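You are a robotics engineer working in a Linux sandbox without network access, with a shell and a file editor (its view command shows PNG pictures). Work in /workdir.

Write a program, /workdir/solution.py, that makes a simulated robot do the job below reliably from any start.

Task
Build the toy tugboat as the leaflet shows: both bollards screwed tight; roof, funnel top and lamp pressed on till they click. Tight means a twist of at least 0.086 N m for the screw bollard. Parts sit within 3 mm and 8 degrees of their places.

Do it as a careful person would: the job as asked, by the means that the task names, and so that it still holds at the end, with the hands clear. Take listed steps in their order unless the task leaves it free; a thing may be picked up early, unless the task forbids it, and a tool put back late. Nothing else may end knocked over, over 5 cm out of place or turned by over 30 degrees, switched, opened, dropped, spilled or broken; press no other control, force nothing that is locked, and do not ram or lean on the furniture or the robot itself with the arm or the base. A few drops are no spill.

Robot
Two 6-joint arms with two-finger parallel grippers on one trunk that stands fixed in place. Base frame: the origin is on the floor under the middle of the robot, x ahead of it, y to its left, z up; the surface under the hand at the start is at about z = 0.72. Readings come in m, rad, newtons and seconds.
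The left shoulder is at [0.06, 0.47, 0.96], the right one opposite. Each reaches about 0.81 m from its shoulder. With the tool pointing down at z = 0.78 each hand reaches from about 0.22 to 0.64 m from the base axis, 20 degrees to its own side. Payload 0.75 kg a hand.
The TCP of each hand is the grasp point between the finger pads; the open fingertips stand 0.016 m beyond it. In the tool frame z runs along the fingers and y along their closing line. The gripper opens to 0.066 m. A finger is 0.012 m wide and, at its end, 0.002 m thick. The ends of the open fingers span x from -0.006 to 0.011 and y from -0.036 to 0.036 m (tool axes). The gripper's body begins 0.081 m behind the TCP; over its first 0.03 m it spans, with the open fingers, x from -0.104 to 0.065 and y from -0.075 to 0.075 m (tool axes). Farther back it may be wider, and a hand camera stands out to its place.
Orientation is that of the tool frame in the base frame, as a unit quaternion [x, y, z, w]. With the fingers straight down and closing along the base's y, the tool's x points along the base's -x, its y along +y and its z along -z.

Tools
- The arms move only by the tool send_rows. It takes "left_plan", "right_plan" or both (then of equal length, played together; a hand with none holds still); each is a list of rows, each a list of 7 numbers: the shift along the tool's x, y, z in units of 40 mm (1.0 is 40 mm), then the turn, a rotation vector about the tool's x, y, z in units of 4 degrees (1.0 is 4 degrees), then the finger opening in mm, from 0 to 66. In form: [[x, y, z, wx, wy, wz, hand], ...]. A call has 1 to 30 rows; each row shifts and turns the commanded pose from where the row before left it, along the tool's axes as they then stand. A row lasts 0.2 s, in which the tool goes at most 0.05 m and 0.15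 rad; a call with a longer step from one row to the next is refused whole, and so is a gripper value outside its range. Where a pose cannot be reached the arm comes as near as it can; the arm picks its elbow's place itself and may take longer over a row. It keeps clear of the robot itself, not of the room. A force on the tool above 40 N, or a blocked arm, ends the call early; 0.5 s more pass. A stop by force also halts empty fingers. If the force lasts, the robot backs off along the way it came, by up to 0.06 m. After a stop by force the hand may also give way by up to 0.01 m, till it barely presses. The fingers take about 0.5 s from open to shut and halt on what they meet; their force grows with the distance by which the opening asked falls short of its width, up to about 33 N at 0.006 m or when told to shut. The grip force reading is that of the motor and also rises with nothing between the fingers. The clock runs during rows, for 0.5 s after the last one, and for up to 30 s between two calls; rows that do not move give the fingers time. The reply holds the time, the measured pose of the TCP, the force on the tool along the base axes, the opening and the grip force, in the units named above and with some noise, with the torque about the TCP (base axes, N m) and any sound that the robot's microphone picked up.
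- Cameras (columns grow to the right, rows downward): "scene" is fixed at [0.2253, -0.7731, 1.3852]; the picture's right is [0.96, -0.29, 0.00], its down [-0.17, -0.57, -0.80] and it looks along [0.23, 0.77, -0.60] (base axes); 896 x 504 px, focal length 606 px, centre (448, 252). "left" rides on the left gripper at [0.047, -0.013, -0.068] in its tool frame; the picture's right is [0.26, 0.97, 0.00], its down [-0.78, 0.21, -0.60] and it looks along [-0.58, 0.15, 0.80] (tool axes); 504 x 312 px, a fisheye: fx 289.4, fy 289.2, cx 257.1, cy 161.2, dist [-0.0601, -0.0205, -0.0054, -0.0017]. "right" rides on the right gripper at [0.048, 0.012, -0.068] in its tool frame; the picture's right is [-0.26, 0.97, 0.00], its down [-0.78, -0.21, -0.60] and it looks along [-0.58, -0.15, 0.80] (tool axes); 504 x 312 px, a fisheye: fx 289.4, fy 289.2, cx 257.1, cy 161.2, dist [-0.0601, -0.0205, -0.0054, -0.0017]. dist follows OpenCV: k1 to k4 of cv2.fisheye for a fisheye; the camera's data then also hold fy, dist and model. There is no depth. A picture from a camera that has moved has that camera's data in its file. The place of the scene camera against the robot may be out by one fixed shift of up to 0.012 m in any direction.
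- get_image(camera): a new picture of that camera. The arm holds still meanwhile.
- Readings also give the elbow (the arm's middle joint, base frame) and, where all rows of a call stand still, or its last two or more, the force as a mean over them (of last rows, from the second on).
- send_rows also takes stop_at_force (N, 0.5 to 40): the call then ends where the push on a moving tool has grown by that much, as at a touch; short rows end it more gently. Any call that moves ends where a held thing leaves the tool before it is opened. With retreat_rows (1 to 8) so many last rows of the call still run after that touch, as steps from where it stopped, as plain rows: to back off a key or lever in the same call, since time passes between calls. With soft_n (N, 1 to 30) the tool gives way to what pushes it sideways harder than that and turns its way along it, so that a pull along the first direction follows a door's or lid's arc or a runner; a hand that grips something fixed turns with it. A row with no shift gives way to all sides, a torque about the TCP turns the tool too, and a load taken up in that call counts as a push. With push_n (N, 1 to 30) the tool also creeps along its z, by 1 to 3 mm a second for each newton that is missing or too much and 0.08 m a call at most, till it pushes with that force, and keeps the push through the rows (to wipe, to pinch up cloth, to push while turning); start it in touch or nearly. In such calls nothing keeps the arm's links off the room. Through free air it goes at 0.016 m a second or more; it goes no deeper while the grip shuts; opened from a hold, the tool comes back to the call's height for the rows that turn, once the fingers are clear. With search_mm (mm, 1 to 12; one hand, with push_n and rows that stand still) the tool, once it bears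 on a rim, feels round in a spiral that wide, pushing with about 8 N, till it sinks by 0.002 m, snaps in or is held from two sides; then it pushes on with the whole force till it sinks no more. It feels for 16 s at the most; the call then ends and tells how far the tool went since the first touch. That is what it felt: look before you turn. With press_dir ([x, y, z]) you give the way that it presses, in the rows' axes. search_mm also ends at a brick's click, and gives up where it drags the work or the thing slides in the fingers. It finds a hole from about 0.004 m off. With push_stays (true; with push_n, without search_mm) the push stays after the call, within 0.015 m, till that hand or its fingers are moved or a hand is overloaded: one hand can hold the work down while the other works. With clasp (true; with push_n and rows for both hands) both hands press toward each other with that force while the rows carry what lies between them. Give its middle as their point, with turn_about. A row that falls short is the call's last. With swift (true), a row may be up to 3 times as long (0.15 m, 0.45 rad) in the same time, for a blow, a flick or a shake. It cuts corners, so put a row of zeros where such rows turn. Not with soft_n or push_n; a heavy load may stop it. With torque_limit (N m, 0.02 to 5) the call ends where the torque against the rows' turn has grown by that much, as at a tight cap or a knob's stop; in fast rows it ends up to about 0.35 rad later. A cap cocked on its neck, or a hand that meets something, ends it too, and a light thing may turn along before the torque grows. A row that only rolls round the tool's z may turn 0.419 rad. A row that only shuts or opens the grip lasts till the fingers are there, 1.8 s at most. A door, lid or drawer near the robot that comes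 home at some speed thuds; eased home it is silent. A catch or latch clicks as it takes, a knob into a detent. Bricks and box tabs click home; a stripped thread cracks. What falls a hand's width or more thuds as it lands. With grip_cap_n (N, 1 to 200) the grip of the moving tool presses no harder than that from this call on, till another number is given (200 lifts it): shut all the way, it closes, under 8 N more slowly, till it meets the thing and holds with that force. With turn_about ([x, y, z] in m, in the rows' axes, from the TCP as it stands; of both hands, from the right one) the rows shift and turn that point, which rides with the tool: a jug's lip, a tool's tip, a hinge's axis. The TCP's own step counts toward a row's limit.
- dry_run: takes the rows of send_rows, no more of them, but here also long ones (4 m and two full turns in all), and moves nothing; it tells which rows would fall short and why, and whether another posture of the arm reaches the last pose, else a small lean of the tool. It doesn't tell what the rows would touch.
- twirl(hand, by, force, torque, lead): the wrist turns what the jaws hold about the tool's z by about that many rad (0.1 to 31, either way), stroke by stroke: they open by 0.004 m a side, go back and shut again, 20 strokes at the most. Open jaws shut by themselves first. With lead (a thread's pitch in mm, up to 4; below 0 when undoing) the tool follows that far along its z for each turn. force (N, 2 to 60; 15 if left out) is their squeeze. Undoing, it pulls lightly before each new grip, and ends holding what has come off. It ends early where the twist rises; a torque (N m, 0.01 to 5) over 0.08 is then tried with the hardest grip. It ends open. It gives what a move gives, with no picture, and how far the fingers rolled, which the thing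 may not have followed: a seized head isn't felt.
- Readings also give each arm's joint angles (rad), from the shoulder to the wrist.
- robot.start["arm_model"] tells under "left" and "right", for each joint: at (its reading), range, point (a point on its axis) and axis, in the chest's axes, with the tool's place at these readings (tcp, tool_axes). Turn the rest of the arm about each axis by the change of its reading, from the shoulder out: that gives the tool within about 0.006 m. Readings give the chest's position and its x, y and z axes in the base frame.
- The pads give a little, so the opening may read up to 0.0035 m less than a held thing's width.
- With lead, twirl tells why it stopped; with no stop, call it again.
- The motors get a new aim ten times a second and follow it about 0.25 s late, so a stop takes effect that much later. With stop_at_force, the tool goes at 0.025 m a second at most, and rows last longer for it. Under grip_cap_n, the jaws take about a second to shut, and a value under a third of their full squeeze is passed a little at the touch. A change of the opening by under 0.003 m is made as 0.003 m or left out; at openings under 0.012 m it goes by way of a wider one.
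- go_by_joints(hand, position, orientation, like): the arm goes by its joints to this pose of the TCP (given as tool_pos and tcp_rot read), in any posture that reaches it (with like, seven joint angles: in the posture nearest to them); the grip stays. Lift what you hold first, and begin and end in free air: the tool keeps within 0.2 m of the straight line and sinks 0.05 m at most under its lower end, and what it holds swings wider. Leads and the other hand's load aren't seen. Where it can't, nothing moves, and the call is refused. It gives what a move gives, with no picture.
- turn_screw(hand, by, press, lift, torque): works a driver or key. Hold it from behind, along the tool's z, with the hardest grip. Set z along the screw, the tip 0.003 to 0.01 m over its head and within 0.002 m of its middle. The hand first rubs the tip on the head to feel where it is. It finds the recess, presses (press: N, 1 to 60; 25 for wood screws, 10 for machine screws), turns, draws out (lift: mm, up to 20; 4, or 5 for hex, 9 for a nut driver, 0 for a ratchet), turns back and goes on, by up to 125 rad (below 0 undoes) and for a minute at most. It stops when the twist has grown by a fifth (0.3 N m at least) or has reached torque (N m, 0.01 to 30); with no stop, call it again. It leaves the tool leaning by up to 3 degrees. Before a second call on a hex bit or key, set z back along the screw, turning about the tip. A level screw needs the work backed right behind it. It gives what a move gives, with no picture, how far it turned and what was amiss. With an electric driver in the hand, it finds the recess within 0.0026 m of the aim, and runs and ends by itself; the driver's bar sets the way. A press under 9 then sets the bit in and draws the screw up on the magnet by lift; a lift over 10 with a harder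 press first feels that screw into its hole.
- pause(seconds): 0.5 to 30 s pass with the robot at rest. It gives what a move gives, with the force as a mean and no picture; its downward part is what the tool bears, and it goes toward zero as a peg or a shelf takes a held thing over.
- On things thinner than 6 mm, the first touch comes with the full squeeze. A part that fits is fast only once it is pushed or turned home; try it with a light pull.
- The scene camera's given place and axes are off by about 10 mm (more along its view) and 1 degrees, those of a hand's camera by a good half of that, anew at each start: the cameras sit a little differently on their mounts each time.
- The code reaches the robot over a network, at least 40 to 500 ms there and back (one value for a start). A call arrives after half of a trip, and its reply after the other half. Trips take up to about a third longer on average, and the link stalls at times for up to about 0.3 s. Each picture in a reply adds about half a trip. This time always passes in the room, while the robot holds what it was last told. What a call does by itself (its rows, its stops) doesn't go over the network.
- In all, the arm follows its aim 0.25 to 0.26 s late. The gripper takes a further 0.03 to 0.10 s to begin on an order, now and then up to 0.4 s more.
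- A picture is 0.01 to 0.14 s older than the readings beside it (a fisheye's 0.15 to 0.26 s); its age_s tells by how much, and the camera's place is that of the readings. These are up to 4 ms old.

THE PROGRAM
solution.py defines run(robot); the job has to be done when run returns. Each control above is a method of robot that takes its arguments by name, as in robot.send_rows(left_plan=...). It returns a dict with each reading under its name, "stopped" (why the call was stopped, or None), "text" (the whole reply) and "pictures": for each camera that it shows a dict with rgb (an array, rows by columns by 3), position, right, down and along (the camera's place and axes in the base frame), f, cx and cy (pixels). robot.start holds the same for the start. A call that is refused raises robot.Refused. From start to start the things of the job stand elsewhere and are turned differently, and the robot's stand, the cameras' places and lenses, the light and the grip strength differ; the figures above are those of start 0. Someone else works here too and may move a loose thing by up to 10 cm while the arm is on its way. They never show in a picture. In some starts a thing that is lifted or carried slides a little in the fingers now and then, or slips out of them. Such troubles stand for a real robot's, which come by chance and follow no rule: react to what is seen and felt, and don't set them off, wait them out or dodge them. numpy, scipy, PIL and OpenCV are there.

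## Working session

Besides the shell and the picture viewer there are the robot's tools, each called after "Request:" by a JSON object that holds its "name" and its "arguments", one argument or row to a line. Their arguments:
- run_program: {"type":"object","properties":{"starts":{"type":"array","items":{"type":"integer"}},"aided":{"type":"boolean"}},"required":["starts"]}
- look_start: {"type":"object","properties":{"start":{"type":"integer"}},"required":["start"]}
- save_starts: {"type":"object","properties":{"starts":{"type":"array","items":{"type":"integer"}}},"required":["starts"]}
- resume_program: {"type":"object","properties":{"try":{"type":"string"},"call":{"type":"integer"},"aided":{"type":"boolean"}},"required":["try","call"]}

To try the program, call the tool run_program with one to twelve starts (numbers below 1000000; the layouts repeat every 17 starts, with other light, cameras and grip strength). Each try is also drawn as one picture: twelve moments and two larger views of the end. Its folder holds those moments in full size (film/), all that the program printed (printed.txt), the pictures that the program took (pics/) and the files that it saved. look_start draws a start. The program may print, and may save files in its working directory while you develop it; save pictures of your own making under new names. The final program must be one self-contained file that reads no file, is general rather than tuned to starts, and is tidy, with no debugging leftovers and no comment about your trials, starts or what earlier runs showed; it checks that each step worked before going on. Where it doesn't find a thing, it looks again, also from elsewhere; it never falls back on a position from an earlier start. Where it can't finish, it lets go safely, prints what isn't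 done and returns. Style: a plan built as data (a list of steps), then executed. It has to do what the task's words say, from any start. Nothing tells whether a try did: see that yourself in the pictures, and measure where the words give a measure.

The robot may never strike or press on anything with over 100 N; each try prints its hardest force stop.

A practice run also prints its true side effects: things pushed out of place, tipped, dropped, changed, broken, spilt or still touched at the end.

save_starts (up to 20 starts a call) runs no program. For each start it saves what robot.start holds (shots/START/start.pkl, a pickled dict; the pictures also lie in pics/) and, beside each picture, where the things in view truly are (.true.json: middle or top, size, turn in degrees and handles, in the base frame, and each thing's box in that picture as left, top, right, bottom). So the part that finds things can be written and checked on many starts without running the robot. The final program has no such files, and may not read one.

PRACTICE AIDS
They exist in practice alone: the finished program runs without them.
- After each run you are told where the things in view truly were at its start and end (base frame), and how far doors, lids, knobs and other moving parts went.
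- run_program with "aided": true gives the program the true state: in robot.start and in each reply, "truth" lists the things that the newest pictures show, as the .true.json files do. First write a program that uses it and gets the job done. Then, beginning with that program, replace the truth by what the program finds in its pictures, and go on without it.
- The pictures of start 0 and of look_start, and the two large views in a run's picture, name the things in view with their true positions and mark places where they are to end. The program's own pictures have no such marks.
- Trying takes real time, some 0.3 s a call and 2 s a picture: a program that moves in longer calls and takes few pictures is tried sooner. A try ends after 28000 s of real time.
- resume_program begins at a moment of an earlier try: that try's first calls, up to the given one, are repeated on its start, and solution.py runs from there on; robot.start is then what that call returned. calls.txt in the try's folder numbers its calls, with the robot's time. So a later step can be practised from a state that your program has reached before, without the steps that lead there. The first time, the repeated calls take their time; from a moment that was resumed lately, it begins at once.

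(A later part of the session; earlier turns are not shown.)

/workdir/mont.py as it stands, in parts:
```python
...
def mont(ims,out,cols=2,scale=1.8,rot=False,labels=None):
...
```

```bash
cd /workdir; cat src/arm.py src/space.py
```

```text
from vis import *
# ---------------------------------------------------------------- the arms

SHOULDERS = {"left": (0.06, 0.47, 0.96), "right": (0.06, -0.47, 0.96)}
MOUNTS = {"left": (0.0475, -0.0126, -0.0674, -0.5443, -0.4190, 1.2634),
          "right": (0.0475, 0.0126, -0.0672, -0.4489, -0.5820, 1.7590)}
UPPER_ARM, FOREARM, HAND = np.array([0.06, 0.0, 0.3]), 0.3, 0.1998
TOOL_AXES = np.array([[0.0, 0, 1], [0, 1, 0], [-1, 0, 0]])
JOINT_LOW = np.array([-2.9, -1.5, 0.36, -2.4, 0.26, -2.95])
JOINT_HIGH = np.array([2.9, 1.18, 2.75, 2.4, 2.1, 2.95])
COMPLIANCE = 1 / np.array([260.0, 380, 330, 110, 55, 15])
WIDE_OPEN = 66 * MM


def linkage(joints):
    """Axes and pivots of the six joints and the tool's pose, all seen from the shoulder."""
    waist = rot_z(joints[0])
    upper = waist @ rot_y(joints[1])
    fore = upper @ rot_y(joints[2] - np.pi / 2)
    cuff = fore @ rot_x(joints[3]) @ rot_y(joints[4])
    elbow = upper @ UPPER_ARM
    wrist = elbow + fore[:, 0] * FOREARM
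    axes = np.array([UP, waist[:, 1], waist[:, 1], fore[:, 0], cuff[:, 1], cuff[:, 0]])
    pivots = np.array([np.zeros(3), np.zeros(3), elbow, wrist, wrist, wrist])
    return axes, pivots, frame(wrist + cuff[:, 0] * HAND, cuff @ rot_x(joints[5]) @ TOOL_AXES)


def jacobian(joints, point=(0, 0, 0)):
    """Shift of a point of the tool and turn of the tool for each joint, in the shoulder's axes."""
    axes, pivots, tool = linkage(joints)
    return np.hstack([cross(axes, carry(tool, point) - pivots), axes]).T


def joints_for(tool):
    """Joint angles for one or many tool poses seen from the shoulder; nan where the arm is too short."""
    x, y, z = tool[..., :3, 0], tool[..., :3, 1], tool[..., :3, 2]
    wrist = tool[..., :3, 3] - z * HAND
    waist, out, up = np.arctan2(wrist[..., 1], wrist[..., 0]), np.hypot(wrist[..., 0], wrist[..., 1]), wrist[..., 2]
    upper, span = np.linalg.norm(UPPER_ARM), np.hypot(out, up)
    cosine = (upper ** 2 + span ** 2 - FOREARM ** 2) / (2 * upper * span)
    rise = np.arctan2(out, up) - np.arccos(np.where(np.abs(cosine) <= 1, cosine, np.nan))
    shoulder = rise - np.arctan2(UPPER_ARM[0], UPPER_ARM[2])
    dip = np.arctan2(out - upper * np.sin(rise), up - upper * np.cos(rise))
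    ahead = np.stack([np.cos(waist) * np.sin(dip), np.sin(waist) * np.sin(dip), np.cos(dip)], -1)
    aside = np.stack([-np.sin(waist), np.cos(waist), 0 * waist], -1)
    roll = np.arctan2((aside * z).sum(-1), -(cross(ahead, aside) * z).sum(-1))
    bend = np.arccos(np.clip((ahead * z).sum(-1), -1, 1))
    twist = np.arctan2((ahead * y).sum(-1), -(ahead * x).sum(-1))
    return np.stack([waist, shoulder, dip - shoulder, roll, bend, twist], -1)


def tool_turn(yaw, tilt):
    """The tool pointing down and tilted toward the heading `yaw`, with its camera behind."""
    return rot_z(yaw) @ rot_y(-tilt) @ np.diag([-1.0, 1, -1])


def eased(count):
    """Fractions of a move that starts and ends gently."""
    speed = np.minimum(np.minimum(np.arange(count) + 0.6, 0.5 * np.arange(count)[::-1] + 0.2), 1.6)
    return np.cumsum(speed) / speed.sum()


class Setback(Exception):
    """Something did not work, and the step has to be taken up anew."""


class Arm:
    """One arm with its calibration. It makes up for the lag that friction gives each joint."""

    def __init__(self, link, side):
        self.link, self.side, self.mirror = link, side, 1 if side == "right" else -1
        self.shoulder = frame(SHOULDERS[side])
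        self.nominal_mount = nudge(np.array(MOUNTS[side]))
        self.base, self.zero, self.mount = self.shoulder.copy(), np.zeros(6), self.nominal_mount.copy()
        self.grip, self.board_colour = WIDE_OPEN, np.array(PAINTS["teal"], float)
        self.way, self.learnt = np.zeros(6), np.zeros((2, 6))
        self.read(link.reply)
        self.aim, self.in_step = self.joints.copy(), False

    def read(self, reply):
        side, mirror = self.side, self.mirror
        self.angles = np.array(reply[f"{side}_joint angles"])[[0, 1, 3, 4, 5, 6]] * (mirror, 1, 1, mirror, 1, mirror)
        self.joints = self.fused(frame(reply[f"{side}_tool_pos"], Rotation.from_quat(reply[f"{side}_tcp_rot"]).as_matrix()))
        self.opening = reply[f"{side}_opening"]
        self.force = np.array(reply[f"{side}_force"])

    def fused(self, reading):
        """The joint angles that agree best with both the coarse joint readings and a reading of the tool's pose."""
        tool, read = linkage(self.angles)[2], inverse(self.shoulder) @ reading
        miss = np.concatenate([read[:3, 3] - tool[:3, 3], vector_of(read[:3, :3] @ tool[:3, :3].T)])
        weight = np.repeat([1 / 0.05, 1 / 1.2], 3)
        slope = jacobian(self.angles) * weight[:, None]
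        return self.angles + np.linalg.solve(slope.T @ slope + np.eye(6) / 1.5 ** 2, slope.T @ (miss * weight))

    def photograph(self):
        picture = Picture(self.link.robot.get_image(camera=self.side)["pictures"][self.side])
        self.joints = self.fused(picture.given @ inverse(self.nominal_mount))
        return picture

    def pose_at(self, joints):
        return self.base @ linkage(joints + self.zero)[2]

    @property
    def pose(self):
        return self.pose_at(self.joints)

    def joints_at(self, pose):
        return joints_for(inverse(self.base) @ pose) - self.zero

    def reaches(self, pose):
        joints = self.joints_at(pose)
        return ((joints > JOINT_LOW) & (joints < JOINT_HIGH)).all(-1)

    def bearing(self, point):
        return np.arctan2(*(point - self.base[:3, 3])[1::-1])

    def lag(self, joints, way):
        """How far each joint comes to rest from its aim after moving the given way."""
        pivots = linkage(joints)[1]
        outward = np.array([np.cos(joints[0]), np.sin(joints[0]), 0])
        load = max((7.4 * pivots[2] + 12.3 * pivots[3]) @ outward + 0.3, 2.0)
        rising = np.array([-4.8, 0.8 * load, 0.5, -3.0, -3.0, -6.0]) * 1e-3 + self.learnt[0]
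        falling = np.array([4.8, 4.2 * load, 23.0, 3.5, 4.5, 6.0]) * 1e-3 + self.learnt[1]
        return (rising + falling) / 2 + way * (rising - falling) / 2

    def send(self, aims, **options):
        """Play a series of aims for the joints, one a row."""
        rows, last = [], self.aim
        for aim in aims:
            step = step_of(inverse(linkage(last)[2]) @ linkage(aim)[2])
            count = int(max(np.linalg.norm(step[:3]) / 0.046, np.linalg.norm(step[3:]) / 0.14)) + 1
            poses = [linkage(joints)[2] for joints in np.linspace(last, aim, count + 1)]
            for a, b in zip(poses, poses[1:]):
                step = step_of(inverse(a) @ b)
                rows.append([float(v) for v in (*step[:3] / 0.04, *np.degrees(step[3:]) / 4, self.grip / MM)])
            last = aim
        self.aim = last
        for start in range(0, len(rows), 30):
            reply = self.link.call("send_rows", **{f"{self.side}_plan": rows[start:start + 30]}, **options)
            if reply["stopped"] or any("out of reach" in key for key in reply):
                self.aim, self.way, self.in_step = self.joints.copy(), np.zeros(6), False
                return False
        return True

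    def follow(self, path, free=True, **options):
        """Take the joints through a path, one point a row. Only moves in free air teach the lag."""
        start, held, aim, aims = self.joints, self.joints.copy(), self.aim.copy(), []
        for k, joints in enumerate(path):
            ahead = path[min(k + 1, len(path) - 1)] - held
            turning = (ahead * self.way <= 0) & (np.abs(ahead) > np.array([1, 2, 3, 1, 1, 2]) * 1e-3)
            self.way = np.where(turning, np.sign(ahead), self.way)
            moving = turning | ((joints - held) * self.way > 1e-5)
            held = np.where(moving, joints, held)
            aim = np.where(moving, joints - self.lag(joints, self.way), aim)
            aims.append(aim)
        if not self.send(aims, **options):
            return False
        if free:
            miss = np.clip(self.joints - self.aim - self.lag(self.joints, self.way), -0.01, 0.01)
            moved = np.abs(held - start) > 1e-3
            for row, way in enumerate((1, -1)):
                self.learnt[row] = np.clip(self.learnt[row] + 0.4 * miss * (moved & (self.way == way)), -0.015, 0.015)
        return True

    def path_to(self, start, goal, pace=1.0):
        """Rows of a move that is straight in the joints."""
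        poses = [linkage(joints)[2] for joints in np.linspace(start, goal, 5)]
        steps = np.array([step_of(inverse(a) @ b) for a, b in zip(poses, poses[1:])])
        length = max(np.linalg.norm(steps[:, :3], axis=1).sum() / 0.038, np.linalg.norm(steps[:, 3:], axis=1).sum() / 0.13,
                     np.abs(goal - start).max() / 0.2)
        return start + (goal - start) * eased(int(length / pace + 2.8))[:, None]

    def line_to(self, start, goal, pace=1.0):
        """Rows of a move of the tool along a straight line, from joint angles to a pose."""
        first = self.pose_at(start)
        turn, shift = vector_of(first[:3, :3].T @ goal[:3, :3]), goal[:3, 3] - first[:3, 3]
        length = max(np.linalg.norm(shift) / 0.02, np.linalg.norm(turn) / 0.1)
        path = self.joints_at(np.array([frame(first[:3, 3] + shift * part, first[:3, :3] @ rot_of(turn * part))
                                        for part in eased(int(length / pace + 2.6))]))
        if not ((path > JOINT_LOW - 0.08) & (path < JOINT_HIGH + 0.04)).all():
            raise Setback(f"the {self.side} arm cannot follow its line")
        return path

    def slide(self, goal, pace=1.0, free=True):
        return self.follow(self.line_to(self.joints, goal, pace), free)

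    def steer(self, goal, point, free=True):
        """A small, exact move that puts a point of the tool where it is in `goal`; it spares the big joints a reversal."""
        axes, pose = self.base[:3, :3], self.pose
        miss = np.concatenate([(carry(goal, point) - carry(pose, point)) @ axes, vector_of(goal[:3, :3] @ pose[:3, :3].T) @ axes])
        weight = 1 / np.array([0.1, 0.1, 0.5, 9, 9, 5])
        slope, best = jacobian(self.joints + self.zero, point) * weight[:, None], None
        for frozen in np.ndindex(2, 2, 2):
            moves = np.concatenate([1 - np.array(frozen), np.ones(3)])
            step = np.linalg.solve((slope * moves).T @ (slope * moves) + np.eye(6) / 40 ** 2, (slope * moves).T @ (miss * weight))
            toll = (moves[:3] * np.where(step[:3] * self.way[:3] > 0, (1.5, 0.7, 1.2), (3.0, 6.0, 6.0))).sum()
            cost = (((slope @ step - miss * weight) / MM) ** 2).sum() + toll
            if best is None or cost < best[0]:
                best = cost, step
        count = int(np.linalg.norm(miss[:3]) / 0.005 + 1.7)
        return self.follow(self.joints + best[1] * eased(count)[:, None], free)

    def offset(self, goal, point):
        return carry(self.pose, point) - carry(goal, point)

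    def settle(self, goal, point, across=0.4 * MM, height=1.0 * MM, tries=6):
        """Steer until the point is as near its place as asked."""
        for _ in range(tries):
            miss = self.offset(goal, point)
            if np.hypot(*miss[:2]) < across and abs(miss[2]) < height:
                return True
            self.steer(goal, point)
        return False

    def set_grip(self, opening, rows=1, **options):
        self.grip = float(np.clip(opening, 0, WIDE_OPEN))
        self.send([self.aim] * rows, **options)

    def get_in_step(self):
        """Tell the arm its aim outright, so that the rows that follow start from a known pose."""
        self.aim = self.joints - self.lag(self.joints, np.zeros(6))
        pose = self.shoulder @ linkage(self.aim)[2]
        self.link.call("go_by_joints", hand=self.side, position=pose[:3, 3].tolist(),
                       orientation=Rotation.from_matrix(pose[:3, :3]).as_quat().tolist(),
                       like=self.link.reply[f"{self.side}_joint angles"])
        self.way, self.in_step = np.zeros(6), True


class Link:
    """The line to the robot; every reply updates both arms."""

    def __init__(self, robot):
        self.robot, self.reply = robot, robot.start
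        self.arms = [Arm(self, side) for side in ("right", "left")]

    def call(self, name, **arguments):
        self.reply = getattr(self.robot, name)(**arguments)
        for arm in self.arms:
            arm.read(self.reply)
        return self.reply
from arm import *
from parts import *
# ---------------------------------------------------------------- free space

PAD = np.array([3.6, 0.0, 12.9]) * MM
GAZE = unit([0.0, -0.33, 1.0])
MARGINS = ((0, 0.2), (1, 0.4), (2, 0.6), (4, 0.8), (7, 0.8), (12, 12.0))
AMPLE = len(MARGINS)
HAND_BOXES = (((-28, 28), (-79, 79), (-115, -78)), ((-110, -20), (-29, 29), (-140, -84)),
              ((20, 70), (-5, 31), (-112, -62)), ((-35, 35), (-35, 35), (-230, -115)))
KNUCKLE = ((-30, 29), (6, 30), (-81, -37))
FINGER_POINTS = np.concatenate([FINGERS[1].skin(4 * MM), Shape().box(*KNUCKLE, "finger").done().skin(9 * MM)])
PALM_POINTS = np.concatenate([Shape().box(*box, "finger").done().skin(10 * MM) for box in HAND_BOXES])


def finger_points(opening):
    one = FINGER_POINTS + (0, opening / 2, 0)
    return np.concatenate([one, one * (1, -1, 1)])


def hand_points(arm, *openings):
    return np.concatenate([PALM_POINTS * (1, arm.mirror, 1)] + [finger_points(opening) for opening in openings])


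def height_map(parts, corner, cells, cell, floor):
    top = np.full(cells, floor, np.float32)
    faces = [carry(part.pose, part.shape.vertices)[part.shape.quads[part.shape.normals @ part.pose[2, :3] > 0.02]] for part in parts]
    for face in sorted((face for some in faces for face in some), key=lambda face: face[:, 2].max()):
        cv2.fillConvexPoly(top, np.round((face[:, :2] - corner)[:, ::-1] / cell * 16).astype(np.int32), float(face[:, 2].max()), shift=4)
    return top


class Ground:
    """Height maps of all that stands on the table, each with a wider margin than the one before."""

    CORNER, CELLS = np.array([0.1, -0.6]), (800, 1200)

    def __init__(self, parts, back_wall, floor=BOARD_TOP):
        top = height_map(parts, self.CORNER, self.CELLS, MM, floor)
        beyond = self.CORNER[0] + np.arange(self.CELLS[0]) * MM - back_wall[0]
        behind = np.abs(self.CORNER[1] + np.arange(self.CELLS[1]) * MM - back_wall[1]) < 0.24
        top = np.maximum(top, BOARD_TOP + np.clip(4 * beyond, 0, 0.32)[:, None] * behind).astype(np.float32)
        maps, grown = [], 0
        for across, above in MARGINS:
            top = cv2.dilate(top, cv2.getStructuringElement(cv2.MORPH_ELLIPSE, (2 * (across - grown) + 1,) * 2))
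            maps.append(top + np.float32(above * MM))
            grown = across
        self.maps = np.stack(maps, -1).reshape(-1, AMPLE)
        self.highest = self.maps[:, -1].max()

    def cells(self, points):
        cell = np.clip(((points[..., :2] - self.CORNER) / MM + 0.5).astype(int), 0, np.array(self.CELLS) - 1)
        return cell[..., 0] * self.CELLS[1] + cell[..., 1]

    def room(self, poses, points):
        """For each pose, how many of the margins the points keep; 0 is a collision."""
        kept = np.zeros(len(poses), int)
        for start in range(0, len(poses), 100):
            some = poses[start:start + 100]
            placed = points @ some[:, :3, :3].transpose(0, 2, 1) + some[:, None, :3, 3]
            cells, kept[start:start + 100] = self.cells(placed), AMPLE
            pose, point = np.nonzero(self.maps[cells, -1] > placed[..., 2])
            np.minimum.at(kept, start + pose, (self.maps[cells[pose, point]] <= placed[pose, point, 2:]).sum(1))
        return kept

    def hides(self, target, eyes):
        """Whether something stands between a point and each of the eyes."""
        line = target + unit(eyes - target)[:, None] * np.arange(0.025, 0.12, 0.003)[:, None]
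        return (self.maps[self.cells(line), 2] > line[..., 2]).any(1)


def raised(arm, joints, height):
    """The joints that hold the tool at a height, drawn toward the shoulder as far as the reach demands."""
    pose = arm.pose_at(joints)
    lift, inward = max(height - pose[2, 3], 0), unit((arm.base[:3, 3] - pose[:3, 3]) * (1, 1, 0))
    for ease, back in ((ease, back) for ease in (1, 0.7, 0.4, 0) for back in np.arange(0, 0.6 * lift + MM, 0.005)):
        turn = rot_of(vector_of(tool_turn(heading(pose) + np.pi, 0) @ pose[:3, :3].T) * (1 - ease))
        high = frame(pose[:3, 3] + UP * lift + inward * back, turn @ pose[:3, :3])
        if arm.reaches(high) and np.abs(arm.joints_at(high) - joints).max() < 1.5:
            return arm.joints_at(high)
    return joints


def route(arm, ground, goal, points):
    """The lowest series of joint angles that takes the points, which ride with the tool, clear to the goal."""
    start, best = arm.joints, None
    ends = [arm.pose_at(start), arm.pose_at(goal)]
    tight = ground.room(np.array(ends), points)
    for lift in (None, 0.0, 0.025, 0.05, 0.08, 0.12, 0.17, 0.23):
        stops = [start, goal]
        if lift is not None:
            stops[1:1] = [raised(arm, joints, max(end[2, 3] for end in ends) + lift) for joints in stops]
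        poses = np.array([arm.pose_at(joints) for a, b in zip(stops, stops[1:])
                          for joints in np.linspace(a, b, int(np.abs(b - a).max() / 0.025) + 2)])
        due = np.full(len(poses), AMPLE)
        for end, room in zip(ends, tight):
            if room < AMPLE:
                due = np.minimum(due, room + np.linalg.norm(poses[:, :3, 3] - end[:3, 3], axis=1) // 0.012)
        short = np.maximum(due - ground.room(poses, points), 0).max()
        if best is None or short < best[0]:
            best = short, stops
        if short == 0:
            break
    if best[0] > 2:
        raise Setback(f"the {arm.side} arm has no free way")
    stops = best[1]
    return [stop for before, stop in zip(stops, stops[1:]) if np.abs(stop - before).max() > 1e-3]


def viewpoint(arm, ground, target, distance, taken=(), slant=0.45):
    """Joint angles from which the hand's camera sees a point well, and from another side than the eyes in `taken`."""
    ahead, poses = arm.bearing(target), []
    for yaw, tilt in ((ahead + yaw, tilt) for yaw in np.radians(range(-150, 151, 15)) for tilt in np.radians(range(-40, 41, 10))):
        turn = tool_turn(yaw, tilt)
        poses.append(frame(target - turn @ carry(arm.mount, GAZE * distance), turn))
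    poses = np.array(poses)
    poses = poses[arm.reaches(poses)]
    poses = poses[ground.room(poses - frame(UP * 0.015, np.zeros((3, 3))), hand_points(arm, WIDE_OPEN)) == AMPLE]
    if not len(poses):
        return None
    eyes, joints = (poses @ arm.mount)[:, :3, 3], arm.joints_at(poses)
    sights = unit(eyes - target)
    cost = 4 * (np.arccos(sights[:, 2]) - slant) ** 2 + 0.25 * np.abs(joints - arm.joints).max(1) + 3 * ground.hides(target, eyes)
    cost += 0.3 * np.maximum(0.6 - joints[:, [2, 4]], 0).sum(1) / 0.3 + 0.1 * np.abs(joints[:, 5])
    for eye in taken:
        cost += 1.5 * np.exp(-0.5 * (np.linalg.norm(sights - unit(eye - target), axis=1) / 0.35) ** 2)
    return joints[cost.argmin()]
```

```bash
cd /workdir; cat src/scene.py; cat solution.py; cat dev/rec.py dev/data.py dev/fake.py dev/t20.py
```

```text
from space import *
# ---------------------------------------------------------------- what the cameras tell

FLAT = np.array([30 * MM, 30 * MM, 1e-6, 1e-6, 1e-6, 1.0])
SLACK = np.array([0.35 * MM] * 3 + [0.002] * 3)
ARM_SPREAD = np.array([0.01] * 3 + [0.03] * 3 + [0.001] + [0.03] * 5)
KNUCKLES = {side: Shape().box((-32, 29), sorted((side * 9, side * 45)), (-81, -39), "finger").done() for side in (-1, 1)}


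class Shot:
    """A picture with the joint angles at which it was taken."""

    def __init__(self, arm, picture):
        self.arm, self.picture, self.joints, self.opening = arm, picture, arm.joints.copy(), arm.opening
        self.slack, self.masks = np.eye(4), None
        board = picture.board_colour()
        arm.board_colour = arm.board_colour if board is None else board
        picture.sort_hues(arm.board_colour)

    @property
    def camera(self):
        return self.arm.pose_at(self.joints) @ self.arm.mount @ self.slack

    def hand(self, shapes=FINGERS):
        tool = self.camera @ inverse(self.arm.mount)
        return [(shape, tool @ frame((0, side * self.opening / 2, 0))) for side, shape in shapes.items()]

    def sketch(self, bodies):
        """The distance and the hue of the bodies at every third pixel."""
        cells = np.stack(np.meshgrid(*(np.arange(1, size, 3) for size in self.picture.size)), -1)
        depth, _, _, hue = render(self.camera, bodies, self.picture.rays(cells.reshape(-1, 2)))
        return depth.reshape(cells.shape[:2]), hue.reshape(cells.shape[:2])

    def guard(self, held=False):
        """The pixels that the hand may cover; a held part is seen up to the very fingers."""
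        if self.masks is None:
            masks = [np.isfinite(self.sketch(self.hand(shapes))[0]).repeat(3, 0).repeat(3, 1) for shapes in (KNUCKLES, FINGERS)]
            self.masks = [cv2.dilate(mask.astype(np.uint8), np.ones((9, 9))) > 0 for mask in (masks[0] | masks[1], masks[0])]
        return self.masks[held]

    def shows(self, point):
        seen = carry(inverse(self.camera), point)
        pixel = self.picture.project(seen)
        return seen[2] > 0 and self.picture.holds(pixel, 8) and not self.guard()[int(pixel[1]), int(pixel[0])]

    def edges(self, parts, wanted, reach, spacing=3.0, held=False):
        bodies = [(part.shape, part.pose) for part in parts] + self.hand()
        found = expected_edges(self.picture, self.camera, bodies, [parts.index(part) for part in wanted], spacing, self.guard(held))
        return [(part, match_edges(self.picture, edges, reach)) for part, edges in zip(wanted, found) if len(edges.depth)]


def in_frame(terms, pose, target):
    """Turn derivatives by a motion in the frame `pose` into those by a motion in the frame `target`."""
    local = inverse(target) @ pose
    shift = terms[:, :3] @ local[:3, :3].T
    return np.hstack([shift, terms[:, 3:] @ local[:3, :3].T + cross(local[:3, 3], shift)])


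def find_mount(arm, shots):
    """Work out how the camera sits on the hand from the outlines of the fingers."""
    shifts = (np.array(list(np.ndindex(15, 15, 19))) - (7, 7, 9)) * (2, 2, 2.5) * MM
    score, arm.mount = np.zeros(len(shifts)), arm.nominal_mount

    def outlines(shot):
        fingers = [(shape, frame((0, side * shot.opening / 2, 0))) for side, shape in FINGERS.items()]
        found = expected_edges(shot.picture, arm.mount, fingers, (0, 1), 3.0)
        return [(inverse(arm.mount) @ pose, edges.only(edges.border)) for (_, pose), edges in zip(fingers, found)]

    for shot in shots:
        grey = np.log(shot.picture.soft.max(2) + 5)
        bright = cv2.GaussianBlur(np.clip(grey, *np.percentile(grey, (20, 50))), (0, 0), 1.5)
        for _, edges in outlines(shot):
            edges = edges.only((edges.points[:, 2] > -0.025) & (np.arange(len(edges.depth)) % 2 == 0))
            for way in (-1, 1):
                points = shot.picture.rays(edges.pixels + way * 6 * edges.normals) * edges.depth[:, None]
                cell = np.clip(shot.picture.project(points - shifts[:, None]).astype(int), 0, shot.picture.size - 1)
                score += way * bright[cell[..., 1], cell[..., 0]] @ np.sign(edges.step[:, 0])
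    arm.mount = arm.nominal_mount @ frame(shifts[score.argmax()])
    prior = np.diag(np.repeat([0.01, 0.015], 3) ** -2.0)
    for reach in (12, 8, 6, 4, 3, 2, 2):
        normal, pull, fits = prior.copy(), prior @ step_of(inverse(arm.nominal_mount) @ arm.mount), []
        for shot in shots:
            for local, edges in outlines(shot):
                miss, slope, weight = edge_terms(shot.picture, local, match_edges(shot.picture, edges, reach), max(0.6, 0.35 * reach))
                slope = -in_frame(slope, local, np.eye(4))
                normal, pull = normal + slope.T @ (slope * weight[:, None]), pull + slope.T @ (weight * miss)
                fits.extend((np.abs(miss) < 0.8) & (weight > 0))
        arm.mount = arm.mount @ nudge(-np.linalg.solve(normal, pull))
    return np.mean(fits)


def calibrate(shots, parts, loose, reaches):
    """Adjust the arms, the pictures and the loose parts together till the parts' edges fit all pictures."""
    arms = list(dict.fromkeys(shot.arm for shot in shots))
    places, size = {}, 0
    for thing, count in [(arm, 12) for arm in arms] + [(thing, 6) for thing in shots + loose]:
        places[thing], size = np.arange(size, size + count), size + count
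    for reach in reaches:
        found = [(shot, part, edges) for shot in shots for part, edges in shot.edges(parts, parts, reach, 4.0 + reach / 4)]
        for scale in (max(0.8, 0.6 * reach), max(0.6, 0.3 * reach)):
            spread, pull = np.zeros(size), np.zeros(size)
            for arm in arms:
                spread[places[arm]], pull[places[arm]] = ARM_SPREAD, np.append(step_of(inverse(arm.shoulder) @ arm.base), arm.zero)
            for shot in shots:
                spread[places[shot]], pull[places[shot]] = SLACK * max(1, reach / 6), step_of(shot.slack)
            for part in loose:
                spread[places[part]] = FLAT * (0.2, 0.2, 1, 1, 1, 0.2)
            normal, pull, chains, fits = np.diag(spread ** -2), pull / spread ** 2, {}, {shot: [0] for shot in shots}
            for shot in shots:
                axes, pivots, _ = linkage(shot.joints + shot.arm.zero)
                joints = np.hstack([cross(pivots, axes), axes])
                chains[shot] = shot.camera, np.vstack([np.eye(6), joints]).T
            for shot, part, edges in found:
                camera, chain = chains[shot]
                miss, slope, weight = edge_terms(shot.picture, inverse(camera) @ part.pose, edges, scale)
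                terms = [-in_frame(slope, part.pose, shot.arm.base) @ chain, -in_frame(slope, part.pose, camera)]
                index = [places[shot.arm], places[shot]]
                if part in loose:
                    terms.append(in_frame(slope, part.pose, frame(part.pose[:3, 3])))
                    index.append(places[part])
                terms, index, weight = np.hstack(terms), np.concatenate(index), weight / max(1, reach / 3) ** 2
                normal[np.ix_(index, index)] += terms.T @ (terms * weight[:, None])
                pull[index] += terms.T @ (weight * miss)
                fits[shot].extend((np.abs(miss) < 0.8) & (weight > 0))
            step = -np.linalg.solve(normal, pull)
            for arm in arms:
                arm.base, arm.zero = arm.base @ nudge(step[places[arm][:6]]), arm.zero + step[places[arm][6:]]
            for shot in shots:
                shot.slack = shot.slack @ nudge(step[places[shot]])
            for part in loose:
                part.pose = frame(part.pose[:3, 3] + step[places[part][:3]], rot_of(step[places[part][3:]]) @ part.pose[:3, :3])
    return np.array([np.mean(fits[shot]) for shot in shots])


def fit(shots, parts, moving, spread, reaches, about=None, held=False):
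    """Move some parts as one body till their edges fit the pictures; gives the share of edges that do, and their number."""
    about = frame(moving[0].middle) if about is None else about
    first, total, fits = [part.pose for part in moving], np.zeros(6), []
    for reach in reaches:
        found = [(shot, shot.camera, part, edges) for shot in shots for part, edges in shot.edges(parts, moving, reach, 2.0, held)]
        for scale in (max(0.8, 0.6 * reach), max(0.7, 0.4 * reach), max(0.6, 0.25 * reach)):
            normal, pull, fits = np.diag(spread ** -2.0), total / spread ** 2, []
            for shot, camera, part, edges in found:
                miss, slope, weight = edge_terms(shot.picture, inverse(camera) @ part.pose, edges, scale)
                slope, weight = in_frame(slope, part.pose, shifted(about, about[:3, :3] @ total[:3])), weight / max(1, reach / 2)
                normal, pull = normal + slope.T @ (slope * weight[:, None]), pull + slope.T @ (weight * miss)
                fits.extend((np.abs(miss) < 0.9) & (weight > 0))
            total = total - np.linalg.solve(normal, pull)
            for part, pose in zip(moving, first):
                part.pose = about @ nudge(total) @ inverse(about) @ pose
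    return np.sum(fits) / (len(fits) + 5), len(fits)


def align(shot, parts):
    """Turn the camera of a picture till the colours of known parts roughly fall where they show."""
    _, hue = shot.sketch([(part.shape, part.pose) for part in parts])
    hue = np.where(cv2.dilate((hue >= 0).astype(np.uint8), np.ones((13, 13))) > 0, np.maximum(hue, HUE_OF["teal"]), -1)
    row, column = np.nonzero((hue >= 0) & ~shot.guard()[1::3, 1::3])
    row, column = (index[::len(index) // 1200 + 1] for index in (row, column))
    if len(row) < 200:
        return
    rays, best = shot.picture.rays(np.column_stack([column, row]) * 3 + 1), np.zeros(3)
    for step, count in ((0.03, 9), (0.01, 7)):
        turns = best + (np.array(list(np.ndindex(count, count, count))) - count // 2) * step
        pixels = shot.picture.project(rays @ Rotation.from_rotvec(turns).as_matrix())
        cell = np.clip(pixels.astype(int), 0, shot.picture.size - 1)
        odds = shot.picture.odds[cell[..., 1] // 2, cell[..., 0] // 2, hue[row, column]]
        seen = shot.picture.holds(pixels) & ~shot.guard()[cell[..., 1], cell[..., 0]]
        best = turns[((odds * seen).sum(1) / (seen.sum(1) + 30) - 300 * (turns ** 2).sum(1)).argmax()]
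    shot.slack = shot.slack @ frame(rot=rot_of(best))


class Layers:
    """What the pictures show at a few heights over a patch of the table, leaving out the parts that are known."""

    LEVELS = np.array([4, 11, 19, 32]) * MM
    patterns = {}

    def __init__(self, shots, parts, low, high, cell, floor=TABLE_TOP):
        self.low, self.cell = np.array(low), cell
        cells = tuple(((np.array(high) - low) / cell).astype(int))
        self.floor = height_map(parts, self.low, cells, cell, floor)
        flat = self.low + np.stack(np.meshgrid(*map(np.arange, cells), indexing="ij"), -1) * cell
        points = np.concatenate([np.dstack([flat, self.floor + level]).reshape(-1, 3) for level in self.LEVELS]).astype(np.float32)
        total, weight = np.zeros((len(points), len(HUES)), np.float32), np.zeros((len(points), 1), np.float32)
        for shot in shots:
            seen = carry(inverse(shot.camera).astype(np.float32), points)
            reach = np.linalg.norm(seen, axis=1)
            index = np.flatnonzero((seen[:, 2] > 0.55 * reach) & (reach < 0.55))
            pixels = shot.picture.project(seen[index])
            inside = shot.picture.holds(pixels)
            index, pixels = index[inside], pixels[inside]
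            column, row = (pixels + 0.5).astype(int).T
            depth, hue = shot.sketch([(part.shape, part.pose) for part in parts])
            known = cv2.dilate((hue[..., None] == np.arange(len(HUES))).astype(np.uint8), np.ones((3, 3)))
            known[..., HUE_OF["teal"]] = 0
            known[..., HUE_OF["steel"]] = known[..., HUE_OF["white"]] = known[..., HUE_OF["steel"]] | known[..., HUE_OF["white"]]
            share = ((depth[row // 3, column // 3] > reach[index]) & ~shot.guard()[row, column]) * (0.2 / reach[index]) ** 3
            total[index] += shot.picture.hues(pixels) * (1 - known[row // 3, column // 3]) * (share[:, None] / 255).astype(np.float32)
            weight[index, 0] += share
        self.odds = ((total @ ALIKE + 0.02 * 0.3) / (weight + 0.02)).reshape(len(self.LEVELS), *cells, -1)
        self.seen = weight.reshape(len(self.LEVELS), *cells)[0]

    def pattern(self, kind, rest):
        """How a part shows in the layers when it is seen from all round: a zero-mean mask for each level and hue."""
        key = kind, rest, self.cell
        if key not in self.patterns:
            corners = carry(kind.rests[rest], kind.shape.vertices)
            middle = (corners.min(0) + corners.max(0)) / 2 * (1, 1, 0)
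            pose, half = shifted(kind.rests[rest], -middle), int((np.hypot(*(corners - middle).T[:2]).max() + 0.01) / self.cell)
            flat = (np.array(list(np.ndindex(2 * half + 1, 2 * half + 1))) - half) * self.cell
            masks = {}
            for k, height in enumerate(self.LEVELS[self.LEVELS < max(corners[:, 2].max() + MM, 0.005)]):
                points, shares = np.column_stack([flat, np.full(len(flat), height)]), np.zeros((len(flat), len(HUES)))
                for eye in [0.25 * UP] + [rot_z(turn * np.pi / 4) @ (0.13, 0, 0.22) for turn in range(8)]:
                    hue = render(frame(eye), [(kind.shape, pose)], unit(points - eye))[3]
                    shares += (hue[:, None] == np.arange(len(HUES))) / 9
                for hue in np.flatnonzero(shares.max(0) > 0.3):
                    mask = shares[:, hue].reshape(2 * half + 1, -1).astype(np.float32)
                    near = cv2.dilate((shares.sum(1) > 0.4).reshape(mask.shape).astype(np.uint8),
                                      cv2.getStructuringElement(cv2.MORPH_ELLIPSE, (2 * int(0.008 / self.cell) + 1,) * 2)) > 0
                    masks[k, hue] = (mask - mask[near].mean()) * near
            scale = sum((mask ** 2).sum() for mask in masks.values())
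            self.patterns[key] = pose, {which: mask / scale for which, mask in masks.items()}, half
        return self.patterns[key]

    def guesses(self, kind, rest, count):
        """The likeliest poses of a part that lies in a given way, with their scores."""
        pose, masks, half = self.pattern(kind, rest)
        on_end = abs(kind.rests[rest][2, 2]) > 0.9
        period = 360 // kind.repeats if on_end else 360
        yaws = np.arange(0, period, 15 if half * self.cell < 0.05 else 7.5 if half * self.cell < 0.1 else 5)
        best, which = np.full(self.floor.shape, -1, np.float32), np.zeros(self.floor.shape)
        for yaw in yaws:
            spin = cv2.getRotationMatrix2D((half, half), yaw, 1)
            score = sum(cv2.filter2D(self.odds[level, ..., hue], -1, cv2.warpAffine(mask, spin, mask.shape))
                        for (level, hue), mask in masks.items())
            which[score > best], best = yaw, np.maximum(best, score)
        found = []
        for _ in range(count):
            cell = np.unravel_index(best.argmax(), best.shape)
            around = tuple(slice(max(k - half // 2, 0), k + half // 2 + 1) for k in cell)
            place = (*(self.low + np.array(cell) * self.cell), np.percentile(self.floor[around], 60))
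            found.append((float(best[cell]), frame(place, rot_z(np.radians(which[cell]))) @ pose))
            best[around] = -1
        return found


def nearest(shots, point, count):
    return sorted((shot for shot in shots if shot.shows(point)), key=lambda shot: np.linalg.norm(shot.camera[:3, 3] - point))[:count]


def around(parts, part):
    """The parts that may hide or back a part, and the part itself."""
    return [other for other in parts if other is not part and
            np.linalg.norm(other.middle - part.middle) < other.shape.radius + part.shape.radius + 0.08] + [part]


def agreement(shots, parts, part):
    """How well the pictures show the part's colours where it should show."""
    odds, bodies = [], [(other.shape, other.pose) for other in parts]
    for shot in shots:
        corners = shot.picture.project(carry(inverse(shot.camera) @ part.pose, part.shape.vertices))
        low, high = np.maximum(corners.min(0), 0), np.minimum(corners.max(0), shot.picture.size - 1)
        pixels = low + np.array(list(np.ndindex(22, 22))) / 21 * np.maximum(high - low, 0)
        pixels = pixels[shot.picture.holds(pixels)]
        _, owner, _, hue = render(shot.camera, bodies + shot.hand(), shot.picture.rays(pixels))
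        mine = (owner == parts.index(part)) & (hue >= 0)
        shown = shot.picture.hues(pixels[mine]) @ ALIKE / 255
        odds.extend(shown[np.arange(mine.sum()), hue[mine]])
    return np.sum(odds) / (len(odds) + 10)
import sys; sys.path[:0]=['/workdir/src','/workdir/dev']
from space import *
from rec import Rec
def run(robot):
    d=[t for t in robot.start['truth'] if 'deck' in t['name']][0]['centre']
    hull=np.array([d[0]+0.154,d[1]-0.013,BOARD_TOP])
    if abs(d[0]-0.275)<0.005: hull=np.array([0.459,-0.078,BOARD_TOP])
    robot=Rec(robot); link=Link(robot); rad=np.radians
    for a in link.arms: a.get_in_step()
    blind=Ground([(Shape().box((0,800),(-600,600),(0,90),'table').done(),frame((0.1,0,BOARD_TOP)))],(0.62,0))
    g=Ground([(Shape().box((0,800),(-600,600),(0,90),'table').done(),frame((0.1,0,BOARD_TOP))),],(hull[0]+0.14,hull[1]))
    g.hides=lambda t,e: Ground.hides(g2,t,e)
    g2=Ground([(HULL.shape,frame(hull,rot_z(-np.pi/2)))],(1,0))
    def go(a,q,gr):
        stops=[a.joints]+route(a,gr,q,hand_points(a,WIDE_OPEN))
        if len(stops)>1: a.follow(np.concatenate([a.path_to(p,q) for p,q in zip(stops,stops[1:])]))
    def pic(a,tag):
        a.photograph(); robot.note('pic',a.side,tag,a.joints,a.opening)
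    park=lambda o: o.joints_at(frame([0.33,-0.47*o.mirror,1.0],tool_turn(0,0)))
    for a,o in (link.arms,link.arms[::-1]):
        go(o,park(o),blind)
        for k,(x,tilt,op) in enumerate(((0.29,-5,66),(0.33,5,30),(0.33,5,10),(0.38,14,66))):
            if k!=2: go(a,a.joints_at(frame([x,-0.03*a.mirror,1.04],tool_turn(0,rad(tilt)))),blind)
            if abs(a.grip-op*MM)>MM: a.set_grip(op*MM)
            pic(a,'over')
        for dx,dy in ((-0.1,0.05),(0.07,0.07),(0.04,0.25),(-0.15,0.25)):
            t=hull+(dx,-dy*a.mirror+0.015,0.01); taken=[]
            for dist in (0.28,0.22):
                q=viewpoint(a,g,t,dist,taken)
                if q is None: print('none',dx,dy); continue
                go(a,q,g); pic(a,'survey'); taken.append((a.pose@a.mount)[:3,3])
import pickle,numpy as np,os
class Rec:
    """records calls; rgb is left to the run's pics folder"""
    def __init__(s,robot):
        s.robot=robot; s.start=robot.start; s.Refused=robot.Refused; s.n=0; s.f=open('rec.pkl','wb'); s._put('start',{},robot.start)
    def _put(s,name,kw,r):
        r=dict(r)
        if 'pictures' in r: r['pictures']={c:{k:v for k,v in p.items() if k!='rgb'} for c,p in r['pictures'].items()}
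        pickle.dump((s.n,name,kw,r),s.f); s.f.flush()
    def note(s,*a): pickle.dump((s.n,'note',a,{}),s.f); s.f.flush()
    def __getattr__(s,name):
        def f(**kw):
            s.n+=1; r=getattr(s.robot,name)(**kw); s._put(name,kw,r); return r
        return f
def records(run):
    out=[]
    with open(f'/workdir/runs/{run}/rec.pkl','rb') as f:
        while True:
            try: out.append(pickle.load(f))
            except Exception: return out
import sys; sys.path[:0]=['/workdir/src','/workdir/dev','/workdir']
from scene import *
from rec import records
from mont import mont
from draw import overlay
import glob,json,pickle,time
np.set_printoptions(linewidth=200,suppress=True,legacy='1.25',precision=2)
U=np.array([MM]*3+[np.pi/180]*3)
class L: pass
def load(run):
    R=records(run); link=L(); link.reply=R[0][3]
    arms={s:Arm(link,s) for s in('right','left')}
    files=sorted(f for f in glob.glob(f'/workdir/runs/{run}/pics/*.png') if '/000_' not in f)
    shots=[]; k=0
    for n,name,kw,r in R:
        if name=='get_image': last=dict(r['pictures'][kw['camera']]); last['rgb']=cv2.imread(files[k])[:,:,::-1]; assert kw['camera'] in files[k]; k+=1
        if name=='note' and kw[0]=='pic':
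            a=arms[kw[1]]; a.joints,a.opening=kw[3],kw[4]; s=Shot(a,Picture(last)); s.tag=kw[2]; s.file=files[k-1]; shots.append(s)
    T={}
    for n,name,kw,r in R:
        for t in r.get('truth',[]): T[t['name'],tuple(t['centre'])]=t
    return arms,shots,list(T.values())
RUNS=['010_start4']+[f'011_start{n}' for n in (0,1,2,5,6,7,10,11,12,15)]
def show(shots,parts,cols=3,scale=0.55,out='/workdir/v/a.png',**k):
    mont([overlay(s.picture,s.camera,[(p.shape,p.pose) for p in parts]+s.hand(),reach=2,**k) for s in shots],out,cols,scale,labels=[s.file[-13:] for s in shots])
NAMES={'toy tug deck':DECK_PLATE,'toy tug cabin':CABIN_BOX,'ballast weight':WEIGHT,'wheelhouse':WHEELHOUSE,'red funnel ring':RED_RING,'white funnel ring':WHITE_RING,'toy mast':MAST,'pennant':PENNANT,'life ring':LIFE_RING,'toy barrel':BARREL,'paddle wheel':WHEEL,'screw bollard':BOLLARD,'wheelhouse roof':ROOF_PLATE}
def truth_parts(T):
    P=[]
    for t in T:
        k=NAMES.get(t['name'])
        if k is None: continue
        pose=frame((*t['centre'][:2],BOARD_TOP),rot_z(np.radians(t['yaw'])))@k.rests[0]
        if k is PENNANT: pose=pose@frame((0.0125,0,0),rot_z(np.pi))
        P.append(Part(k,pose))
    return P
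KINDS={k.name:k for k in KIT+[HULL,DECK_PLATE,BOARD]}
def loadcal(run):
    arms,shots,T=load(run); A,S,P=pickle.load(open(f'/workdir/runs/{run}/cal.pkl','rb'))
    for k,a in arms.items(): a.base,a.zero,a.mount=A[k]
    for s,x in zip(shots,S): s.slack=x
    return arms,shots,[Part(KINDS[n],p) for n,p in P]
"""kinematic stand-in for the robot, for dry tests"""
import sys; sys.path[:0]=['/workdir/src','/workdir/dev']
from arm import *
import pickle,json,glob
class Fake:
    class Refused(Exception): pass
    def __init__(s,n):
        s.start=pickle.load(open(f'/workdir/shots/{n}/start.pkl','rb')); s.r=dict(s.start); s.t=0
        s.start['truth']=json.load(open(f'/workdir/shots/{n}/pics/000_scene.true.json'))['things']
        s.T={h:frame(s.r[h+'_tool_pos'],Rotation.from_quat(s.r[h+'_tcp_rot']).as_matrix()) for h in('left','right')}
    def reply(s):
        for h,T in s.T.items():
            q=joints_for(inverse(frame(SHOULDERS[h]))@T); m=1 if h=='right' else -1
            q=q*(m,1,1,m,1,m); s.r[h+'_joint angles']=[q[0],q[1],0,*q[2:]]; s.r[h+'_tool_pos']=T[:3,3]; s.r[h+'_tcp_rot']=Rotation.from_matrix(T[:3,:3]).as_quat()
        s.r['stopped']=None; s.r['clock']=s.t; return dict(s.r)
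    def go_by_joints(s,hand,position,orientation,like):
        s.T[hand]=frame(position,Rotation.from_quat(orientation).as_matrix()); return s.reply()
    def send_rows(s,**k):
        for h in s.T:
            for r in k.get(h+'_plan',[]): s.T[h]=s.T[h]@nudge(np.r_[np.array(r[:3])*0.04,np.radians(r[3:6])*4]); s.r[h+'_opening']=r[6]*MM; s.t+=0.2
        s.t+=0.7; return s.reply()
    def get_image(s,camera):
        T=s.T[camera]; print(camera,round(s.t,1),T[:3,3].round(3),'tilt',round(np.degrees(np.pi-lean(T))),np.round(s.r[camera+'_joint angles'],2))
        C=T@nudge(np.array(MOUNTS[camera])); return {'pictures':{camera:{**s.start['pictures'][camera],'position':C[:3,3],'right':C[:3,0],'down':C[:3,1],'along':C[:3,2]}}}
from data import *
for run in RUNS:
    if 'start10' in run: continue
    arms,shots,P=loadcal(run); hull=P[0]; deck=[p for p in P if p.kind is DECK_PLATE][0]
    board=Part(BOARD,hull.pose@frame((-0.018,-0.06,0))); K=[hull,deck,board]
    c=hull.pose[:2,3]; Y=Layers(shots,K,c+(-0.3,-0.42),c+(0.2,0.45),0.002); t1=time.time()
    out=[]
    for k in dict.fromkeys(KIT):
        G=Y.guesses(k,int(k is LAMP),KIT.count(k)+2); s=k.name.split()[0][:5]+' '; R=[]
        for sc,pose in G:
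            V=[]
            for turn in ((0,) if k.repeats>2 and k is not LAMP else (0,np.pi) if k.repeats!=2 else (0,np.pi/2)):
                p=Part(k,pose); m=frame(p.middle); p.pose=m@frame(rot=rot_z(turn))@inverse(m)@pose
                S=nearest(shots,p.middle,5); A=around(K,p); q,n=fit(S,A,[p],FLAT*(0.2,0.2,1,1,1,0.3),(8,5,3,2)); V.append((q,agreement(S,A,p),p.pose))
            V.sort(key=lambda v:-v[0]*v[1]); R.append((V,sc))
        R.sort(key=lambda r:-r[0][0][0]*r[0][0][1])
        for V,sc in R[:KIT.count(k)+1]:
            q,ag,pose=V[0]
            d=[(np.linalg.norm(p.pose[:2,3]-pose[:2,3]),abs(wrap(heading(p.pose)-heading(pose),2*np.pi/k.repeats))) for p in P if p.kind is k]
            s+=f'{q*100:.0f}/{ag*100:.0f}'+(f'[{V[1][0]*100:.0f}/{V[1][1]*100:.0f}]' if len(V)>1 and V is R[0][0] else '')+('*' if d and min(d)[0]<0.001 and(k.repeats>20 or min(d)[1]<0.05) else f'({min(d)[0]*1000:.0f},{np.degrees(min(d)[1]):.0f})' if d and min(d)[0]<0.02 else '')+' '
        out.append(s)
    print(run[4:],'| '.join(out),round(time.time()-t1,1))
```

View /workdir/start0/pics/000_scene.png

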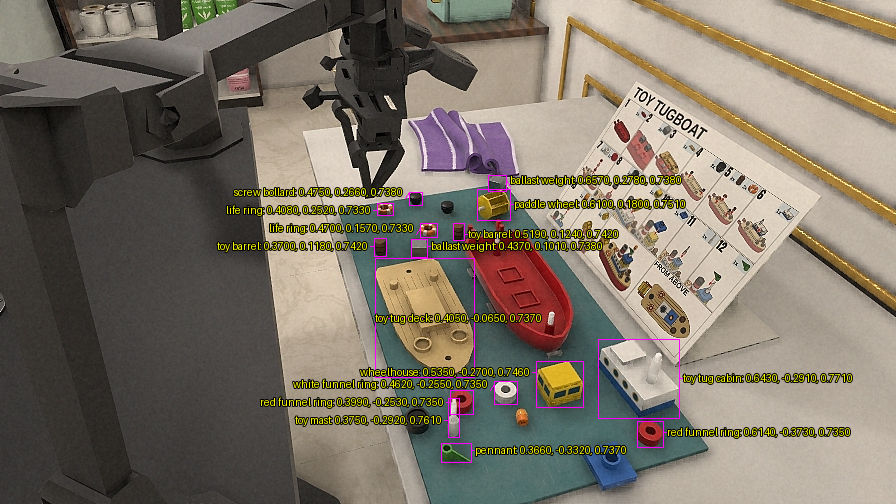

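```bash
cd /workdir; cat mont.py dev/draw.py dev/t16.py; ls runs/011_start0 runs/011_start0/pics; python3 -c "
import sys; sys.path[:0]=['dev']
from data import *
S=[];
for n in (0,1,2,7,10,12):
    import glob
    f=sorted(glob.glob(f'runs/011_start{n}/pics/*right.png'))
    g=sorted(glob.glob(f'runs/011_start{n}/pics/*left.png'))
    S+=[cv2.imread(x)[:,:,::-1] for x in (f[1],f[4],g[4])]
mont(S,'/workdir/v/a.png',3,0.75)
"
```

```text
import cv2,numpy as np,sys
def mont(ims,out,cols=2,scale=1.8,rot=False,labels=None):
    L=[]
    for i,im in enumerate(ims):
        if isinstance(im,str): im=cv2.imread(im)
        if rot: im=im[::-1,::-1]
        im=cv2.resize(np.ascontiguousarray(im),None,fx=scale,fy=scale,interpolation=cv2.INTER_CUBIC)
        if labels: cv2.putText(im,str(labels[i]),(4,16),0,0.55,(0,255,255),1,cv2.LINE_AA)
        L.append(im)
    h=max(i.shape[0] for i in L); w=max(i.shape[1] for i in L)
    L=[np.pad(i,((0,h-i.shape[0]),(0,w-i.shape[1]),(0,0))) for i in L]
    while len(L)%cols: L.append(L[0]*0)
    cv2.imwrite(out,np.vstack([np.hstack(L[k:k+cols]) for k in range(0,len(L),cols)]))
if __name__=='__main__':
    import os
    mont(sys.argv[4:],sys.argv[1],int(sys.argv[2]),float(sys.argv[3]),labels=[os.path.basename(p) for p in sys.argv[4:]])
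from vis import *
def overlay(pic,camera,bodies,wanted=None,scale=2,reach=None,spacing=2.0,guard=None):
    im=cv2.resize(np.ascontiguousarray(np.clip(pic.soft,0,255).astype(np.uint8)[:,:,::-1]),None,fx=scale,fy=scale,interpolation=cv2.INTER_CUBIC)
    if wanted is None: wanted=range(len(bodies))
    for e in expected_edges(pic,camera,bodies,wanted,spacing,guard):
        if reach: match_edges(pic,e,reach)
        for i,p in enumerate(e.pixels):
            q=((p+0.5)*scale-0.5)
            col=(0,255,0)
            if reach: col=(0,0,255) if e.weight[i]==0 else (0,255,0) if abs(e.offset[i])<0.7 else (255,0,255)
            x,y=int(round(q[0])),int(round(q[1]))
            im[y,x]=col
            if scale>=3: im[y:y+2,x:x+2]=col
    return im
def synth(pic,camera,bodies):
    u,v=np.meshgrid(np.arange(pic.size[0]),np.arange(pic.size[1]))
    d,o,c,_=render(camera,bodies,pic.rays(np.c_[u.ravel(),v.ravel()]))
    return np.clip(c,0,255).reshape(pic.size[1],pic.size[0],3).astype(np.uint8)[:,:,::-1]
def ortho(pic,camera,T,xr,yr,res):
    """view of plane z=0 of frame T; image right = +x, up = +y"""
    xs=np.arange(xr[0],xr[1],res); ys=np.arange(yr[1],yr[0],-res)
    X,Y=np.meshgrid(xs,ys); P=np.stack([X,Y,0*X],-1)
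    px=pic.project(carry(inverse(camera)@T,P)).astype(np.float32)
    return cv2.remap(np.clip(pic.soft,0,255).astype(np.uint8)[:,:,::-1].copy(),px,None,cv2.INTER_CUBIC)
def grid(im,xr,yr,res,step=0.01):
    im=im.copy()
    for x in np.arange(np.ceil(xr[0]/step)*step,xr[1],step):
        u=int(round((x-xr[0])/res)); cv2.putText(im,str(int(round(x*1000))),(u-10,12),0,0.35,(0,255,255),1)
        for y in np.arange(np.ceil(yr[0]/step)*step,yr[1],step):
            v=int(round((yr[1]-y)/res)); cv2.drawMarker(im,(u,v),(255,255,0),cv2.MARKER_CROSS,3)
    for y in np.arange(np.ceil(yr[0]/step)*step,yr[1],step):
        cv2.putText(im,str(int(round(y*1000))),(0,int(round((yr[1]-y)/res))+4),0,0.35,(0,255,255),1)
    return im
from data import *
for run in RUNS:
    arms,shots,T=load(run); t=time.time()
    for a in arms.values(): find_mount(a,[s for s in shots if s.arm is a][:4])
    P=truth_parts(T); deck=[p for p in P if p.kind is DECK_PLATE][0]; d=deck.pose[:3,3]
    h=d+(0.154,-0.013,0) if 'start7' not in run else np.array([0.459,-0.128,BOARD_TOP])
    hull=Part(HULL,frame(h,rot_z(np.radians(-89.6)))); P=[hull]+P
    for a in arms.values():
        S=[s for s in shots if s.arm is a]
        q=calibrate(S[:5],P,[],(30,20,12,8,5)); q=calibrate(S,P,[],(14,8,5))
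    q=calibrate(shots,P,P,(5,3,2,2))
    print(run,round(time.time()-t),q.min().round(2),np.median(q).round(2),'slack',np.array([step_of(s.slack) for s in shots]).std(0)/U,(hull.pose[:2,3]-deck.pose[:2,3])/MM,np.degrees(heading(hull.pose)).round(1))
    for a in arms.values(): print('    ',step_of(inverse(a.shoulder)@a.base)/U,np.degrees(a.zero))
    pickle.dump(({k:(a.base,a.zero,a.mount) for k,a in arms.items()},[s.slack for s in shots],[(p.kind.name,p.pose) for p in P]),open(f'/workdir/runs/{run}/cal.pkl','wb'))
    if 'start6' in run: show([shots[i] for i in (0,1,2,5,9,20)],P,2,0.8)
runs/011_start0:
cal.pkl
calls.txt
film
film.png
pics
printed.txt
rec.pkl
solution.py

runs/011_start0/pics:
000_left.json
000_left.png
000_right.json
000_right.png
000_scene.json
000_scene.png
006_right.json
006_right.png
009_right.json
009_right.png
011_right.json
011_right.png
015_right.json
015_right.png
017_right.json
017_right.png
020_right.json
020_right.png
022_right.json
022_right.png
026_right.json
026_right.png
029_right.json
029_right.png
031_right.json
031_right.png
034_right.json
034_right.png
036_right.json
036_right.png
040_left.json
040_left.png
044_left.json
044_left.png
046_left.json
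046_left.png
050_left.json
050_left.png
052_left.json
052_left.png
055_left.json
055_left.png
057_left.json
057_left.png
059_left.json
059_left.png
062_left.json
062_left.png
064_left.json
064_left.png
067_left.json
067_left.png
069_left.json
069_left.png
```

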